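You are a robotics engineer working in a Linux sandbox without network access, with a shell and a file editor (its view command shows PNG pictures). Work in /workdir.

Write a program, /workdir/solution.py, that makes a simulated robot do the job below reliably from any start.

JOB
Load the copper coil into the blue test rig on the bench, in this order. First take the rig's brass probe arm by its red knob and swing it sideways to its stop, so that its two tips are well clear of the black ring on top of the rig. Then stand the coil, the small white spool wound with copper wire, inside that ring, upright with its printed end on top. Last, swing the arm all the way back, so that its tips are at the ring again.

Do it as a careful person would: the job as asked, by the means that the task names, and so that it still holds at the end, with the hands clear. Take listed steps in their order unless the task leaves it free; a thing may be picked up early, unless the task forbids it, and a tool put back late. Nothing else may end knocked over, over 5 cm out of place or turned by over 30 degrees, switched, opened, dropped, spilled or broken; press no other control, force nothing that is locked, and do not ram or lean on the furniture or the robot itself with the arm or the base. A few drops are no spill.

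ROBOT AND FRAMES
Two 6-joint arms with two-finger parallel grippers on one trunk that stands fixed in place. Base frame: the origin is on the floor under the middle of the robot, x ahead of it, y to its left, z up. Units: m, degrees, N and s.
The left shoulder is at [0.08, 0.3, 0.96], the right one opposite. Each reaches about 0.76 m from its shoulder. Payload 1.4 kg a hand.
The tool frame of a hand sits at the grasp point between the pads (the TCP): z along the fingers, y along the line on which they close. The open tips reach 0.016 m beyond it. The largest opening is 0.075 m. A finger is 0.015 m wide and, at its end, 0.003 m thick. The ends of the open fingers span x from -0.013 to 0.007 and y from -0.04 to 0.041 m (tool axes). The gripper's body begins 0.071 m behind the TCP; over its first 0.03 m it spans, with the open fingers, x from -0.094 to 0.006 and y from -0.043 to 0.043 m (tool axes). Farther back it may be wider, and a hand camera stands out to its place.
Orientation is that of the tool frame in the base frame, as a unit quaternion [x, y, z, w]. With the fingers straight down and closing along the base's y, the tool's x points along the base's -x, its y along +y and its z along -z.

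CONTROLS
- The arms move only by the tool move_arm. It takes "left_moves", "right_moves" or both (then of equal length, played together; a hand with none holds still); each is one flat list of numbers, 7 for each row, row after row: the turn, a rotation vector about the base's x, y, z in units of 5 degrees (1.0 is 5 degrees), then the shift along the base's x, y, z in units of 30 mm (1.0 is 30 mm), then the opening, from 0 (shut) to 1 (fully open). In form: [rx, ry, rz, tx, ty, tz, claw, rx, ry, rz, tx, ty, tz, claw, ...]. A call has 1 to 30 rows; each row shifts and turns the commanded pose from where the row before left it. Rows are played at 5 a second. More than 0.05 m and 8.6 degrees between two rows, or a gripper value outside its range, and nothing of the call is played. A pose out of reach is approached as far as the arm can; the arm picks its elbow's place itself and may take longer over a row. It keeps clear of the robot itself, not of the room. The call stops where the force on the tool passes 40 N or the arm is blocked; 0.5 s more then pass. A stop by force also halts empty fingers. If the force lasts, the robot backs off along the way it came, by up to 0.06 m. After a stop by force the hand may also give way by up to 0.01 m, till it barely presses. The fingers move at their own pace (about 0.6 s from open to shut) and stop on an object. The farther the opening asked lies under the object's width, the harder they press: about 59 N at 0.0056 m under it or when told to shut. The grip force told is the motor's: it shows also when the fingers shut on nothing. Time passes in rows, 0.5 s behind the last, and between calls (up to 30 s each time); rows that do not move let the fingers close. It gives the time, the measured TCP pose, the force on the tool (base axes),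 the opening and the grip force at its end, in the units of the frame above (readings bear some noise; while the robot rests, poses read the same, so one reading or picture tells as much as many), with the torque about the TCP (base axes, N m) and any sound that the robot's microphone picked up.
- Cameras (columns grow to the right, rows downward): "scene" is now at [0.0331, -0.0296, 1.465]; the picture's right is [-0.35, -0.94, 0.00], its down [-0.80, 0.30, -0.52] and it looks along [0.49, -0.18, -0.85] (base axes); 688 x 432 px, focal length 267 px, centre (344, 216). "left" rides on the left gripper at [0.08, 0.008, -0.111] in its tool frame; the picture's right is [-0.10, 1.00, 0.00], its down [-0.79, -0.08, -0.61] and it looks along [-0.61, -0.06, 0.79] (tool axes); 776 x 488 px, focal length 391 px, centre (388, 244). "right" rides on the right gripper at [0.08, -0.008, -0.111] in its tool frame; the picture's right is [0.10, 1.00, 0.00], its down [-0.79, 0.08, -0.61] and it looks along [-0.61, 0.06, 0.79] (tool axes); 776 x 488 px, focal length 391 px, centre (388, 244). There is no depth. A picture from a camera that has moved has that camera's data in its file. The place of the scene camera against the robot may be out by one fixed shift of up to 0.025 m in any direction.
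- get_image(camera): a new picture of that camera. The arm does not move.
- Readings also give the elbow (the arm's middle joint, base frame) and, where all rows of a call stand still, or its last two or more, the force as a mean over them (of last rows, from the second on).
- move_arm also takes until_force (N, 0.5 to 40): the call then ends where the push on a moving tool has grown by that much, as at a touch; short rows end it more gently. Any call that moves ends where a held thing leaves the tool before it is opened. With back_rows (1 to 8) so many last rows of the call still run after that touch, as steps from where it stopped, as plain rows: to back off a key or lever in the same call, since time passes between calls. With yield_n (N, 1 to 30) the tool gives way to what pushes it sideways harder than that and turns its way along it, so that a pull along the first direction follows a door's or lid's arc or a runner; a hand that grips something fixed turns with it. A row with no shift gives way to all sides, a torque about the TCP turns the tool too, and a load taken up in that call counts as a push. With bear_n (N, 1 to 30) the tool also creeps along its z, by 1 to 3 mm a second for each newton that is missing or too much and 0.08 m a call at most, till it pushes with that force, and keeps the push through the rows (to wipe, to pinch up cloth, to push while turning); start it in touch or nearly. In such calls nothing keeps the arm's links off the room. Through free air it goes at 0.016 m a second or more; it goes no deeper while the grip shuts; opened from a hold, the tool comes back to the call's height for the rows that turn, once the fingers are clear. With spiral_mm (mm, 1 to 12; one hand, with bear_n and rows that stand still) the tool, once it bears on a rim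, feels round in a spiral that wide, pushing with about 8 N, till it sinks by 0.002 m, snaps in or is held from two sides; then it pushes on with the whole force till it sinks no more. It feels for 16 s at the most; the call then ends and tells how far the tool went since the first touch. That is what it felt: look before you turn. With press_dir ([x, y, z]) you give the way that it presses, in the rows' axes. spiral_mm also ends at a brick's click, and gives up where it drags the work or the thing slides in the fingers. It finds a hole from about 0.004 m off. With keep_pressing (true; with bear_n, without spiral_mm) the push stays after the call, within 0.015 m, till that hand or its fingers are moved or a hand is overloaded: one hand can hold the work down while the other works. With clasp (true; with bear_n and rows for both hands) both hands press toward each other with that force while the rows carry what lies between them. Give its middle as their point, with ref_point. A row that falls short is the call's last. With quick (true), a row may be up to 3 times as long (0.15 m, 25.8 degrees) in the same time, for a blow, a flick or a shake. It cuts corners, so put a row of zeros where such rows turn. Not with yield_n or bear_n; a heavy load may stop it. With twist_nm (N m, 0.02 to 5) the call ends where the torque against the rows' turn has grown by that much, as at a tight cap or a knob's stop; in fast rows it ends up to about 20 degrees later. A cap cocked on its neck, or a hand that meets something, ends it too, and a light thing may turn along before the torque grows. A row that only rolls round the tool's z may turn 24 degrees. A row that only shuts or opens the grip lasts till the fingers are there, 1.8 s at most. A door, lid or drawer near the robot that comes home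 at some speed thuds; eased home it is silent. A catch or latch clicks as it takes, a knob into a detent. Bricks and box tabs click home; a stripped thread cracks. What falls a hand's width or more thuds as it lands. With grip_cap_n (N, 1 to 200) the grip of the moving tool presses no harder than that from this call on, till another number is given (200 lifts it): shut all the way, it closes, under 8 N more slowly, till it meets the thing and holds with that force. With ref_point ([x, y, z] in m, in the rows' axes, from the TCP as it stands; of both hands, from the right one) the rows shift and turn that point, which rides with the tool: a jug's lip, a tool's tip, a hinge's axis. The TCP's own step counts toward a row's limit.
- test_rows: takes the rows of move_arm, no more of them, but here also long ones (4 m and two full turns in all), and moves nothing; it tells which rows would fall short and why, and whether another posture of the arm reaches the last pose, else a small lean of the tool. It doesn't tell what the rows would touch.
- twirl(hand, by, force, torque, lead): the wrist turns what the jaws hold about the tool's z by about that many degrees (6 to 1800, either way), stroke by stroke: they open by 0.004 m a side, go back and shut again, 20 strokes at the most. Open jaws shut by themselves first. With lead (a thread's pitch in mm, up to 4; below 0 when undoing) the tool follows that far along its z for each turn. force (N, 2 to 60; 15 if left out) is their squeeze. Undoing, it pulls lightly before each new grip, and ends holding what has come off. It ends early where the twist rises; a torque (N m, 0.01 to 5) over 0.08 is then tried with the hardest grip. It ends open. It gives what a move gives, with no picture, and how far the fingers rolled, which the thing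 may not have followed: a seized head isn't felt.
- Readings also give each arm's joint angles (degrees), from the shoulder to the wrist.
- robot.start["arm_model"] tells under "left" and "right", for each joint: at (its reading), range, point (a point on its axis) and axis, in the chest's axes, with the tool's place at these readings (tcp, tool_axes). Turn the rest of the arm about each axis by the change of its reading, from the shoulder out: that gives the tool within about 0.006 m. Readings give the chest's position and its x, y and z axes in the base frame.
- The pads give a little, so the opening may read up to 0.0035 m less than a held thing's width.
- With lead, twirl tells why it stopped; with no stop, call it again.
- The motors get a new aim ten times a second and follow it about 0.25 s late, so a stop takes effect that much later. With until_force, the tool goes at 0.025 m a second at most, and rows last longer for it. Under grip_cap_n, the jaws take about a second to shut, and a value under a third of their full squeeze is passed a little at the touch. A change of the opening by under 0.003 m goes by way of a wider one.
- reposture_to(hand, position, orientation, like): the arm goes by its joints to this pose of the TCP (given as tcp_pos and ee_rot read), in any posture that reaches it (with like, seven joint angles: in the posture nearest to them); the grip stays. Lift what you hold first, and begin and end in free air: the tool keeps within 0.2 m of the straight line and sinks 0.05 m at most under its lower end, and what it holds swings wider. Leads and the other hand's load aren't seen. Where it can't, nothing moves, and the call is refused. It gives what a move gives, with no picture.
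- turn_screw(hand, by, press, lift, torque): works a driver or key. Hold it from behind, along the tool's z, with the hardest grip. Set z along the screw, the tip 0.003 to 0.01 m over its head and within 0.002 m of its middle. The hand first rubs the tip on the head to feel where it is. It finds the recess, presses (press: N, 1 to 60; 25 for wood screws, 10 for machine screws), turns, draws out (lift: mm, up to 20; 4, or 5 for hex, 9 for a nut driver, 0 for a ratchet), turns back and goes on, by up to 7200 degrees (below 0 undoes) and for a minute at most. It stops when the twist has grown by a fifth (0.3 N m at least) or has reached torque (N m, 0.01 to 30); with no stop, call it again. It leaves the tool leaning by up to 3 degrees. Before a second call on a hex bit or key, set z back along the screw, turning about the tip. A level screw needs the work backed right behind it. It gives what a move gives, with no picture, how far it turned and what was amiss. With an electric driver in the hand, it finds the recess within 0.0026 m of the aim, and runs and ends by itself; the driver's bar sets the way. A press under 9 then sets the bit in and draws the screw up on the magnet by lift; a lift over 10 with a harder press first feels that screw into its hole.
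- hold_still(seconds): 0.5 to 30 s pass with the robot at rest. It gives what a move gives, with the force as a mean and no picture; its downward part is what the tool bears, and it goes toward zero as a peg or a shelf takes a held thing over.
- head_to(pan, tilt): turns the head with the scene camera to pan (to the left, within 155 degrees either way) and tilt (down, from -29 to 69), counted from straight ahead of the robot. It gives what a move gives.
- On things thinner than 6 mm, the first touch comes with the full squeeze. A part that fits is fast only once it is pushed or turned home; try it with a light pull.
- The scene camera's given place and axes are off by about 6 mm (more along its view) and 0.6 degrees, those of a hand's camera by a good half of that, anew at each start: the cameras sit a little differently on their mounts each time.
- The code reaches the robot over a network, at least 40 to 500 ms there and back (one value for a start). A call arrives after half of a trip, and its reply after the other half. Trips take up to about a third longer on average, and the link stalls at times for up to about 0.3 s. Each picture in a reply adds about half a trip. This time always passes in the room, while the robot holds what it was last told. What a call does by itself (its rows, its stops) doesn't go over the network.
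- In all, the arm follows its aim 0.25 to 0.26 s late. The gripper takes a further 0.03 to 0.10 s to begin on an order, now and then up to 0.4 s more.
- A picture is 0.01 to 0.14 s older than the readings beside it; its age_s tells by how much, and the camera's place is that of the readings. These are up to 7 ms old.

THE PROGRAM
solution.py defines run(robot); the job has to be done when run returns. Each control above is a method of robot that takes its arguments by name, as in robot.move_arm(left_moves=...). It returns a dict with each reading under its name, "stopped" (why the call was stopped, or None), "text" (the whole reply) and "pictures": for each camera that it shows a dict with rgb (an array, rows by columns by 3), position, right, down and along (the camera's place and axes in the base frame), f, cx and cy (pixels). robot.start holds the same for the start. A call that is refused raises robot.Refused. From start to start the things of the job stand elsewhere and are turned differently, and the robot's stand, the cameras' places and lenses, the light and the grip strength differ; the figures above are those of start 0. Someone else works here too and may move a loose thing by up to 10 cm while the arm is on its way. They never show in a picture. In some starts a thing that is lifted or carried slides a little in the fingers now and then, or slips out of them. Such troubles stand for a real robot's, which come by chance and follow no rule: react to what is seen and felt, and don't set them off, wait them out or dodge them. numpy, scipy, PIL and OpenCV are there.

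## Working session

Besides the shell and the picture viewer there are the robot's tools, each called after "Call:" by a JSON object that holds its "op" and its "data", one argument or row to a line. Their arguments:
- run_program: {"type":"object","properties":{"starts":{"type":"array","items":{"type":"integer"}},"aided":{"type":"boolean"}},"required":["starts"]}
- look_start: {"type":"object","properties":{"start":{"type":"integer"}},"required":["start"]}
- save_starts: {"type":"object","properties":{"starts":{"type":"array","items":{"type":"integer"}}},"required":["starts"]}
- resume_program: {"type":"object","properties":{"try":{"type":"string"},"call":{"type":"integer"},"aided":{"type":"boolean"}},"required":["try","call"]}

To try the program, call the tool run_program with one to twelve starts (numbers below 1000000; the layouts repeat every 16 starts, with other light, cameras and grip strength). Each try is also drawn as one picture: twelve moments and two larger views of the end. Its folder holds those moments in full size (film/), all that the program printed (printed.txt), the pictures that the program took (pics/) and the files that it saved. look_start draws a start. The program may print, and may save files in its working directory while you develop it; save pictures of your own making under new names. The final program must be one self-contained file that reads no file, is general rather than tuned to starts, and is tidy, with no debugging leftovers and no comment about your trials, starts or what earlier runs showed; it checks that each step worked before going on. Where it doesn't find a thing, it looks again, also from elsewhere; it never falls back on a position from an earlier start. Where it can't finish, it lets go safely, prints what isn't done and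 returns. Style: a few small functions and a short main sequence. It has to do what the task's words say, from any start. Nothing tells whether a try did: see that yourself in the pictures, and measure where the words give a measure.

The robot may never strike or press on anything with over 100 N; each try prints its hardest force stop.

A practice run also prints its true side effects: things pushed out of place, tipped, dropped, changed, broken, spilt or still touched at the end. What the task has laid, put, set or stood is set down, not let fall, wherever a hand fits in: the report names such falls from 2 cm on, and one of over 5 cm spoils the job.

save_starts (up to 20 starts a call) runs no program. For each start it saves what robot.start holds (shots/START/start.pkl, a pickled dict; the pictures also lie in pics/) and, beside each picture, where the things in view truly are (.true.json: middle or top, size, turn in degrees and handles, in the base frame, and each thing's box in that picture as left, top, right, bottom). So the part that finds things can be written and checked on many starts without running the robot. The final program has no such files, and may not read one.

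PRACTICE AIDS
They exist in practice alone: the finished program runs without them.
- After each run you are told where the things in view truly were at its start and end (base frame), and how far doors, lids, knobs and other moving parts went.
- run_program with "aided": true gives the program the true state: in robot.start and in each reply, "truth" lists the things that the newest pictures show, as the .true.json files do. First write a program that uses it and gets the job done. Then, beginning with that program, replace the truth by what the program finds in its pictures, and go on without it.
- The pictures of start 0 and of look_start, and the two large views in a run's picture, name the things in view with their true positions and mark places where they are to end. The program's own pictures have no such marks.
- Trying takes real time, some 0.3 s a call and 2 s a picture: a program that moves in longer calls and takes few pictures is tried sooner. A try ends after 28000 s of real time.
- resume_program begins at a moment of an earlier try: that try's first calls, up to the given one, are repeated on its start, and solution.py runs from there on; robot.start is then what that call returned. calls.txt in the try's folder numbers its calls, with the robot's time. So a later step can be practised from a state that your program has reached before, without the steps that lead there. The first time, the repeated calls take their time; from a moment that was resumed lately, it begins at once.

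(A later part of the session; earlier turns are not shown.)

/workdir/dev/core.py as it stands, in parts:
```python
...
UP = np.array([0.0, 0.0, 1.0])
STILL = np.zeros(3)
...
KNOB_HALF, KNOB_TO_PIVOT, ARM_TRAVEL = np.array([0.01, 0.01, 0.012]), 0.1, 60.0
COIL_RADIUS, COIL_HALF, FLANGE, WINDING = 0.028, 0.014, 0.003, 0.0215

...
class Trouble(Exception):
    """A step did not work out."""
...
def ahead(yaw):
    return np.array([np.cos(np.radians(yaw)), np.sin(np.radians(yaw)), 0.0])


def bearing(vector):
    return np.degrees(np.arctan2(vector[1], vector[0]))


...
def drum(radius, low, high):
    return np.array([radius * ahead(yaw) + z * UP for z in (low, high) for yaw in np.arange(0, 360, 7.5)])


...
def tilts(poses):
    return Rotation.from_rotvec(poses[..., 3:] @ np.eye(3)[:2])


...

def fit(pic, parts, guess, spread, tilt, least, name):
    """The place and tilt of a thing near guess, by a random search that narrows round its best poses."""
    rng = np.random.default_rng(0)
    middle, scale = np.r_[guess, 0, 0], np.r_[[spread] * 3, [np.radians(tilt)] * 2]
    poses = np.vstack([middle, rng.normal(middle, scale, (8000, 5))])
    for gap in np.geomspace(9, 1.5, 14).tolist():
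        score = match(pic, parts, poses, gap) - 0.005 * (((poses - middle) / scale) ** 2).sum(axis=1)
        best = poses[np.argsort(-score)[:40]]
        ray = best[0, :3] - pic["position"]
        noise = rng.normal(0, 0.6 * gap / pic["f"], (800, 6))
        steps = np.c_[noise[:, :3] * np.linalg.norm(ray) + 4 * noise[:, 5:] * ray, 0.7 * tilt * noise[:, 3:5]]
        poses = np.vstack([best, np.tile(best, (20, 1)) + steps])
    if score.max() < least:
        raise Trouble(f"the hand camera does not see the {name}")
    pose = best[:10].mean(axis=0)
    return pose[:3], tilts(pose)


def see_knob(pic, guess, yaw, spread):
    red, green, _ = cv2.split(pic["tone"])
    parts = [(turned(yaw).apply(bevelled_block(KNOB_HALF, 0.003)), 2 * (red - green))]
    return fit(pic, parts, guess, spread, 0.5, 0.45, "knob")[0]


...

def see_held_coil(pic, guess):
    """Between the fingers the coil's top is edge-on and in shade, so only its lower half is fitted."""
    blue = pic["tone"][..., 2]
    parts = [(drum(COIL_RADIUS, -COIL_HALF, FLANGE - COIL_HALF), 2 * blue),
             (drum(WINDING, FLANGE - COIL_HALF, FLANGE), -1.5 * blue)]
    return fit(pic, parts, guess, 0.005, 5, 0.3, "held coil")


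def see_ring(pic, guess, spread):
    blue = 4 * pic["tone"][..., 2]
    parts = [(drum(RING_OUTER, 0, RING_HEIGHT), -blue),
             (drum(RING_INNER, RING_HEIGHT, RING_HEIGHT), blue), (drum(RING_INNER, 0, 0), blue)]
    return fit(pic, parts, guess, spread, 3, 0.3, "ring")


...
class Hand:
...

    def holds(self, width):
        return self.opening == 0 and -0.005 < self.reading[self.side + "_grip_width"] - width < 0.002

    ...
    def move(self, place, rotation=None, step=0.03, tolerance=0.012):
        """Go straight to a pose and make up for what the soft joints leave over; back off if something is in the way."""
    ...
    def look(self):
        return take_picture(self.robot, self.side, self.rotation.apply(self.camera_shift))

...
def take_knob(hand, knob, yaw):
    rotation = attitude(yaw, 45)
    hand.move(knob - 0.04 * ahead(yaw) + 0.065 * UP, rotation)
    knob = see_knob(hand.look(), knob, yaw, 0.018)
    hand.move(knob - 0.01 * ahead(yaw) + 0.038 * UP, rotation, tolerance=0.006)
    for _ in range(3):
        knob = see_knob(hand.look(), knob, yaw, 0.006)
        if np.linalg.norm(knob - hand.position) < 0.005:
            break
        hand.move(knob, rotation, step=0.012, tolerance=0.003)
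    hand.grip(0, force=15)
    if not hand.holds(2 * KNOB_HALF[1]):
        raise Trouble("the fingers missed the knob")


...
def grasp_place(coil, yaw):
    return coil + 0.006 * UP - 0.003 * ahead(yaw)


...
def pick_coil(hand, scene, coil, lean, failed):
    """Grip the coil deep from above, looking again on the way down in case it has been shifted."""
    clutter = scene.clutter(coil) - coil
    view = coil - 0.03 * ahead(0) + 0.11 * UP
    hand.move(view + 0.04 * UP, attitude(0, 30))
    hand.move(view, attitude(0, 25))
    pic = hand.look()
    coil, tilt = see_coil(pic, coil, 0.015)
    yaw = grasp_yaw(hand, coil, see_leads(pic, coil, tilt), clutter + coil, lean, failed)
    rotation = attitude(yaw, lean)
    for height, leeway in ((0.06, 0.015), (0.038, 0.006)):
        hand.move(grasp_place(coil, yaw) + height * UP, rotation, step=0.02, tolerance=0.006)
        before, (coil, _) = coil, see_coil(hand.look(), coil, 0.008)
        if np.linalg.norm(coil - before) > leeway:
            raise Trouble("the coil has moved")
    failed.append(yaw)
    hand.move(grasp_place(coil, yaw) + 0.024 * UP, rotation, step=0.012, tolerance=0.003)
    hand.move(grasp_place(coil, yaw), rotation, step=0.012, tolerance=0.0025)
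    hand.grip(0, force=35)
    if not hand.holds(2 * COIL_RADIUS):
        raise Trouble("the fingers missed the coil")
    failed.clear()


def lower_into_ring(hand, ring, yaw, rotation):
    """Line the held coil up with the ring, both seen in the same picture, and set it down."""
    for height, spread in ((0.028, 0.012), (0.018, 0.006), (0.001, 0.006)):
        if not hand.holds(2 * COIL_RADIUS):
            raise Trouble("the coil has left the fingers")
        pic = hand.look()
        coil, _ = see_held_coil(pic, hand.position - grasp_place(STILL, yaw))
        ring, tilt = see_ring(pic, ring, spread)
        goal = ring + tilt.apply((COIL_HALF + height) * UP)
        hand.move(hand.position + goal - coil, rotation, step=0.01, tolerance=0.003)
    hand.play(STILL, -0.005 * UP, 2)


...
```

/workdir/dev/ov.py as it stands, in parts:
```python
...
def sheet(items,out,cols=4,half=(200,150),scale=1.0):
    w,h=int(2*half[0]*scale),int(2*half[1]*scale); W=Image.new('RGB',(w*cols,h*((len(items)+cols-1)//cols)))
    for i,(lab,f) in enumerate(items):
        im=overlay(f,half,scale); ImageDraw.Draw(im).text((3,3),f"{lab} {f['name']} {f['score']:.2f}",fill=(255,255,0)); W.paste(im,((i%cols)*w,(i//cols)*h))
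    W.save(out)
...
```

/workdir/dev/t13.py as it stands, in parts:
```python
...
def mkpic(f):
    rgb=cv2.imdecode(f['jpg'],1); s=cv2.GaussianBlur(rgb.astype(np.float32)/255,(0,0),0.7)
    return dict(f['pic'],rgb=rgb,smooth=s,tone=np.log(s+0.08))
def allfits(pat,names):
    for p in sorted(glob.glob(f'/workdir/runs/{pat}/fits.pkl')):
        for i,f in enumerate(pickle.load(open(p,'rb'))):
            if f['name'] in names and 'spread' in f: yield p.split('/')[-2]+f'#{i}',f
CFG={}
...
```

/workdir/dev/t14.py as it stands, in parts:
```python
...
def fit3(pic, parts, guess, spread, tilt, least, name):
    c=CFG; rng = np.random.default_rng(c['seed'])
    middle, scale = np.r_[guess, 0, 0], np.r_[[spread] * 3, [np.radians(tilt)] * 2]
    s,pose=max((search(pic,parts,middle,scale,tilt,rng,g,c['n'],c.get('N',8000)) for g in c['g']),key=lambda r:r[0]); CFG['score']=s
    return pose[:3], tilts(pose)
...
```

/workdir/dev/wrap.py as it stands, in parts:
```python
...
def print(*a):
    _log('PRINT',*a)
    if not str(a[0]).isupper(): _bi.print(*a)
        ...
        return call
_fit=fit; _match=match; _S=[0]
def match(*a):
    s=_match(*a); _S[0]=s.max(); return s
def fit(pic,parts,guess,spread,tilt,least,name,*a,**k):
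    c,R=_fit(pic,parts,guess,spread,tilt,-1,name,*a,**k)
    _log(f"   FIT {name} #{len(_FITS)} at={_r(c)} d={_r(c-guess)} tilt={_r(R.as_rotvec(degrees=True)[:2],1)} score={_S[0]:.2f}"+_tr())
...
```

View /workdir/pics/o1.png

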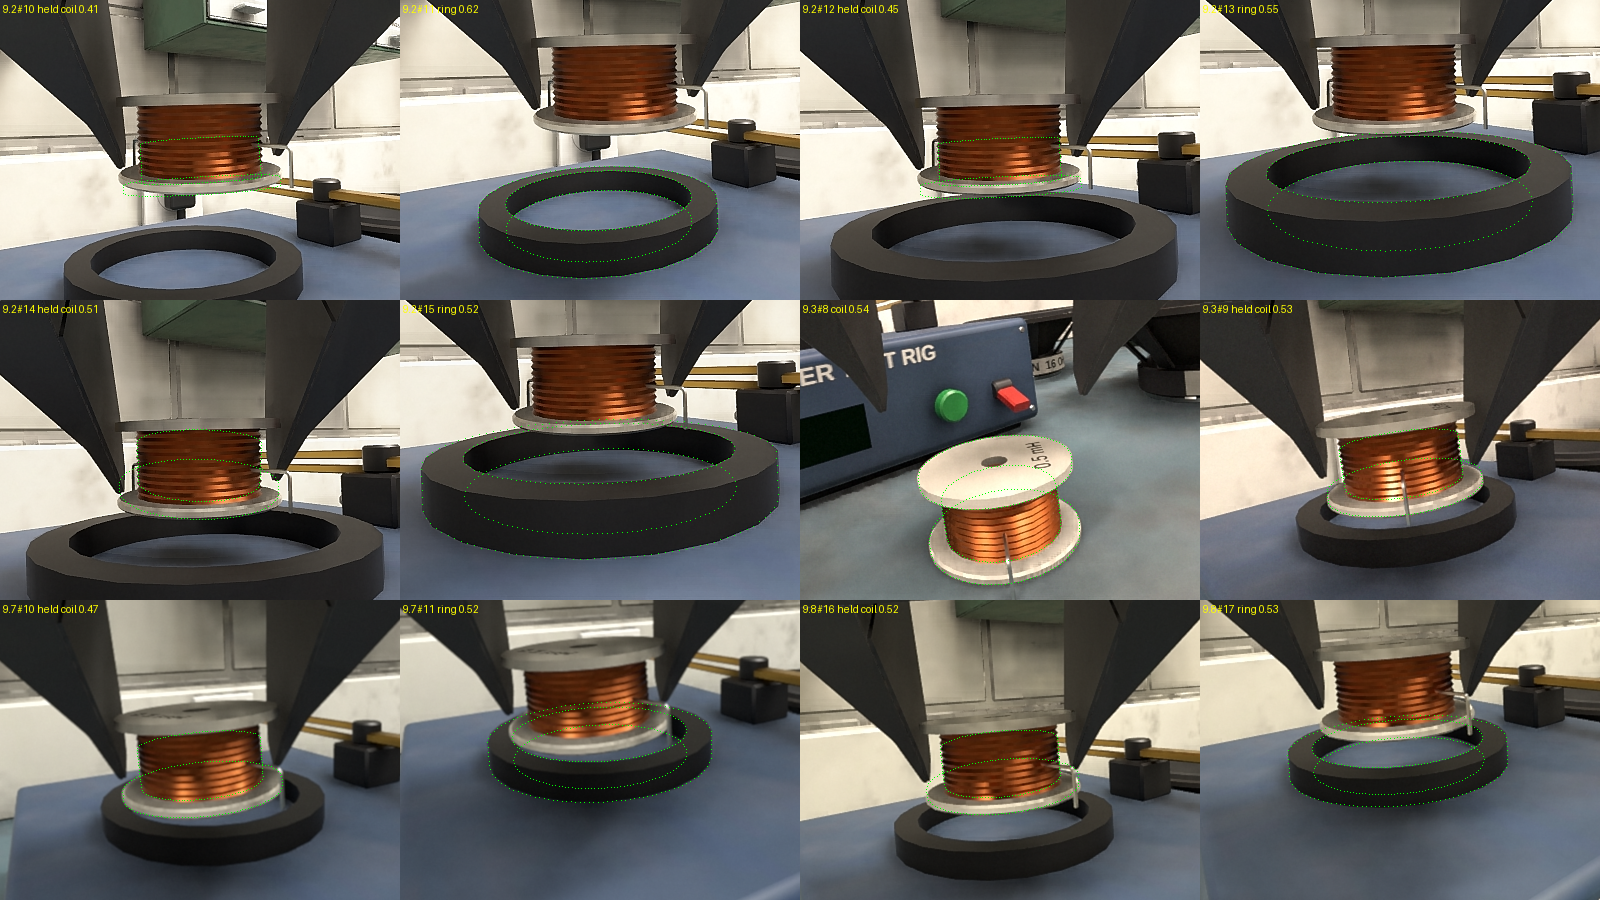

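```bash
cd /workdir; cat > dev/t15.py <<'EOF'
from t14 import *
import ov
core.fit=fit3
def v0(pic,g): return core.see_held_coil(pic,g)
def winding(pic,g):
    yaw=bearing(pic['position']-g)
    return np.vstack([drum(WINDING,FLANGE-COIL_HALF,FLANGE-COIL_HALF),[COIL_RADIUS*ahead(yaw+s)+(COIL_HALF-FLANGE)*UP for s in (-42,42)]])
def v1(pic,g):
    r,_,b=cv2.split(pic['tone']); CFG['parts']=[(winding(pic,g),2*(r-b))]
    return fit3(pic,CFG['parts'],g,.006,6,0,'')
def v2(pic,g):
    r,_,b=cv2.split(pic['tone']); CFG['parts']=[(winding(pic,g),1.5*(r-2*b))]
    return fit3(pic,CFG['parts'],g,.006,6,0,'')
def v3(pic,g):
    r,_,b=cv2.split(pic['tone']); CFG['parts']=[(winding(pic,g),2*(r-b)),(winding(pic,g),-1.5*b),(drum(COIL_RADIUS, -COIL_HALF, FLANGE - COIL_HALF), 2 * b)]
    return fit3(pic,CFG['parts'],g,.006,6,0,'')
items=[]
for lab,f in allfits('009_*',('held coil',)):
    pic=mkpic(f); s=lab+' '
    for v in (v0,v1,v2,v3):
        CFG.clear(); CFG.update(n=14,g=(9,4),seed=0); p,R=v(pic,f['guess'])
        s+=f"| {((p-f['guess'])*1000).round().astype(int)} {R.as_rotvec(degrees=True)[:2].round().astype(int)} {CFG['score']:.2f} "
        if v is v1 and len(items)*3<=len(s)*0+99: items.append((lab,dict(f,solids=[x[0] for x in CFG['parts']],c=p,rv=R.as_rotvec(),score=CFG['score'])))
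    print(s)
ov.sheet(items[::3]+items[-1:],'/workdir/pics/o1.png')
EOF
cd dev; python3 t15.py
```

```text
009_start11#11 | [0 0 1] [-3 -5] 0.45 | [ 4  1 -4] [-8  3] 0.67 | [ 4  1 -3] [-7  3] 0.89 | [ 3  1 -1] [-5 -1] 0.55 
009_start11#13 | [-1  0  2] [-4 -4] 0.51 | [ 4  1 -3] [-8  4] 0.68 | [ 4  1 -2] [-7  3] 0.89 | [ 3  1 -3] [-8  3] 0.64 
009_start11#15 | [-1  0  2] [-5 -5] 0.48 | [ 4  1 -3] [-8  3] 0.69 | [ 4  1 -3] [-7  4] 0.89 | [ 3  0 -2] [-8  2] 0.62 
009_start2#10 | [ 4 -3 -3] [5 7] 0.39 | [ 2 -2  1] [4 2] 0.69 | [ 2 -2  1] [4 1] 0.91 | [ 2 -2 -1] [7 7] 0.53 
009_start2#12 | [ 2 -1 -2] [6 6] 0.43 | [ 2 -1  1] [5 2] 0.69 | [ 2 -1  2] [4 1] 0.90 | [ 3 -2 -1] [8 8] 0.55 
009_start2#14 | [ 2 -1 -2] [8 7] 0.48 | [ 2 -1  1] [4 1] 0.70 | [ 2 -1  1] [4 1] 0.90 | [ 0  0 -1] [8 7] 0.59 
009_start3#9 | [-3  1  2] [-6 -4] 0.52 | [ 2 -3 -1] [-5  0] 0.68 | [ 0 -2 -1] [-5  0] 0.87 | [ 1 -2 -1] [-6 -1] 0.62 
009_start3#11 | [-3  1  2] [-6 -3] 0.59 | [ 2 -2 -1] [-4  1] 0.72 | [ 1 -2 -1] [-4  1] 0.88 | [ 1 -2 -1] [-5  0] 0.68 
009_start3#13 | [-3  1  2] [-7 -2] 0.61 | [ 1 -2 -1] [-4  1] 0.73 | [ 0 -2 -1] [-5  0] 0.88 | [ 0 -1  0] [-5  0] 0.70 
009_start6#17 | [-3 -1  3] [ 0 -3] 0.57 | [ 4  1 -1] [-1  1] 0.72 | [2 0 0] [-2  0] 0.92 | [3 1 0] [-2  1] 0.66 
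009_start6#19 | [-3 -1  3] [-1 -3] 0.64 | [ 4  1 -1] [-3  2] 0.73 | [2 0 0] [-2  0] 0.92 | [2 0 0] [-2 -1] 0.70 
009_start6#21 | [-2 -1  2] [ 0 -3] 0.62 | [ 4  1 -2] [-3  2] 0.74 | [ 3  0 -1] [-2  2] 0.91 | [2 0 0] [-2 -1] 0.71 
009_start7#10 | [-1  0  1] [-2 -1] 0.47 | [ 6 -3 -2] [ 0 -1] 0.70 | [ 3 -2  0] [-3 -4] 0.87 | [ 5 -3 -2] [-1  0] 0.54 
009_start7#12 | [ 1 -1  0] [-1 -1] 0.54 | [ 7 -4 -3] [0 0] 0.67 | [ 3 -2  0] [-2 -3] 0.86 | [ 5 -3 -2] [-1  0] 0.60 
009_start7#14 | [ 0 -1  1] [-1 -1] 0.55 | [ 6 -3 -2] [-1  0] 0.69 | [ 3 -2 -1] [-1 -2] 0.85 | [ 3 -2  0] [-2 -3] 0.60 
009_start8#16 | [-1  0  3] [-4 -5] 0.51 | [ 4 -3 -1] [0 2] 0.71 | [ 2 -2  0] [-1  0] 0.92 | [ 3 -2 -1] [0 1] 0.64 
009_start8#18 | [-1  0  3] [-4 -4] 0.59 | [ 4 -3 -1] [0 2] 0.70 | [ 2 -2  0] [0 1] 0.91 | [ 3 -2  0] [0 1] 0.67 
009_start8#20 | [-1  0  3] [-4 -4] 0.58 | [ 4 -3 -1] [0 1] 0.72 | [ 3 -2  0] [0 0] 0.91 | [ 3 -2  0] [0 0] 0.67 
009_start9#15 | [0 0 2] [-2 -3] 0.61 | [ 6  2 -1] [-1  1] 0.72 | [4 1 0] [-1 -1] 0.93 | [5 1 0] [-2  0] 0.67 
009_start9#17 | [1 0 3] [-3 -3] 0.65 | [7 2 0] [-2  1] 0.74 | [5 1 1] [-2 -2] 0.94 | [6 1 0] [-2  0] 0.70 
009_start9#19 | [1 1 3] [-2 -3] 0.63 | [6 2 0] [-2  2] 0.74 | [5 2 0] [-2  2] 0.93 | [5 2 1] [-2  0] 0.70 
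```

View /workdir/pics/o1.png

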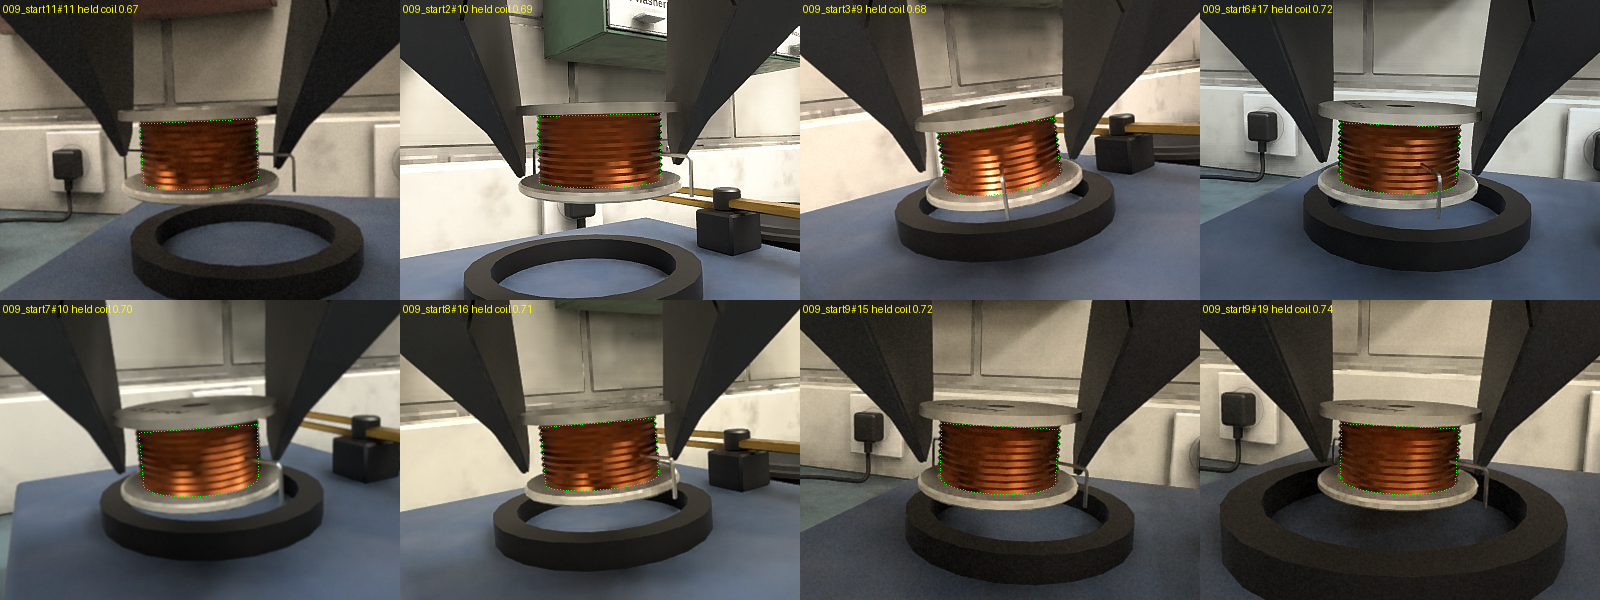

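```bash
cd /workdir; cp dev/core.py dev/core_v1.py; python3 - <<'EOF'
p='dev/core.py'; s=open(p).read()
def rep(a,b):
    global s
    assert s.count(a)==1,(s.count(a),a); s=s.replace(a,b)
i=s.index('def fit('); j=s.index('def see_knob')
s=s[:i]+'''def search(pic, parts, middle, scale, first_gap):
    """The best score and pose near middle, by a random search that narrows round its best poses."""
    rng = np.random.default_rng(0)
    poses = np.vstack([middle, rng.normal(middle, scale, (8000, 5))])
    for gap in np.geomspace(first_gap, 1.5, 14).tolist():
        score = match(pic, parts, poses, gap) - 0.005 * (((poses - middle) / scale) ** 2).sum(axis=1)
        best = poses[np.argsort(-score)[:40]]
        ray = best[0, :3] - pic["position"]
        noise = rng.normal(0, 0.6 * gap / pic["f"], (800, 6))
        steps = np.c_[noise[:, :3] * np.linalg.norm(ray) + 4 * noise[:, 5:] * ray, 40 * scale[3:] * noise[:, 3:5]]
        poses = np.vstack([best, np.tile(best, (20, 1)) + steps])
    return score.max(), best[:10].mean(axis=0)


def fit(pic, parts, guess, spread, tilt, least, name):
    """The place and tilt of a thing, given about how far it may be off guess and how far it may be tilted."""
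    middle, scale = np.r_[guess, 0, 0], np.r_[[spread] * 3, [np.radians(tilt)] * 2]
    score, pose = max((search(pic, parts, middle, scale, gap) for gap in (9, 4)), key=lambda found: found[0])
    if score < least:
        raise Trouble(f"the hand camera does not see the {name}")
    return pose[:3], tilts(pose)


'''+s[j:]
i=s.index('def see_held_coil'); j=s.index('def see_ring')
s=s[:i]+'''def see_winding(pic, guess, spread):
    """The coil seen from the side, where its ends are edge-on and only the copper between them stands out."""
    red, _, blue = cv2.split(pic["tone"])
    inner, toward = COIL_HALF - FLANGE, bearing(pic["position"] - guess)
    brim = [COIL_RADIUS * ahead(toward + side) + inner * UP for side in (-40, 40)]
    parts = [(np.vstack([drum(WINDING, -inner, -inner), brim]), 1.5 * (red - 2 * blue))]
    return fit(pic, parts, guess, spread, 6, 0.55, "coil's winding")


'''+s[j:]
rep('0.003, 0.0215','0.003, 0.021')
rep('''    def holds(self, width):
        return self.opening == 0 and -0.005 < self.reading[self.side + "_grip_width"] - width < 0.002''','''    def holds(self, width, slack=0.002):
        return self.opening == 0 and -0.005 < self.reading[self.side + "_grip_width"] - width < slack''')
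rep('hand.holds(2 * KNOB_HALF[1])','hand.holds(2 * KNOB_HALF[1], slack=0.005)')
i=s.index('    for height, leeway in'); j=s.index('    hand.move(grasp_place(coil, yaw), rotation, step=0.012, tolerance=0.0025)')
s=s[:i]+'''    for height, see, leeway in ((0.052, see_coil, 0.025), (0.037, see_coil, 0.012), (0.024, see_winding, 0.008)):
        hand.move(grasp_place(coil, yaw) + height * UP, rotation, step=0.35 * height, tolerance=0.13 * height)
        before, (coil, _) = coil, see(hand.look(), coil, leeway / 2)
        if np.linalg.norm(coil - before) > leeway:
            raise Trouble("the coil has moved")
    failed.append(yaw)
'''+s[j:]
rep('see_held_coil(pic, hand.position - grasp_place(STILL, yaw))','see_winding(pic, hand.position - grasp_place(STILL, yaw), 0.006)')
rep('tries=5','tries=10')
open(p,'w').write(s)
p='dev/wrap.py'; s=open(p).read()
rep('''_fit=fit; _match=match; _S=[0]
def match(*a):
    s=_match(*a); _S[0]=s.max(); return s
def fit(pic,parts,guess,spread,tilt,least,name,*a,**k):
''','''_fit=fit; _search=search; _S=[0]
def search(*a):
    s=_search(*a); _S[0]=max(_S[0],s[0]); return s
def fit(pic,parts,guess,spread,tilt,least,name,*a,**k):
    _S[0]=-9
''')
open(p,'w').write(s)
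EOF
cat dev/core.py dev/wrap.py > solution.py; python3 -c "import ast;ast.parse(open('/workdir/solution.py').read())"
```

```text
(no output)
```

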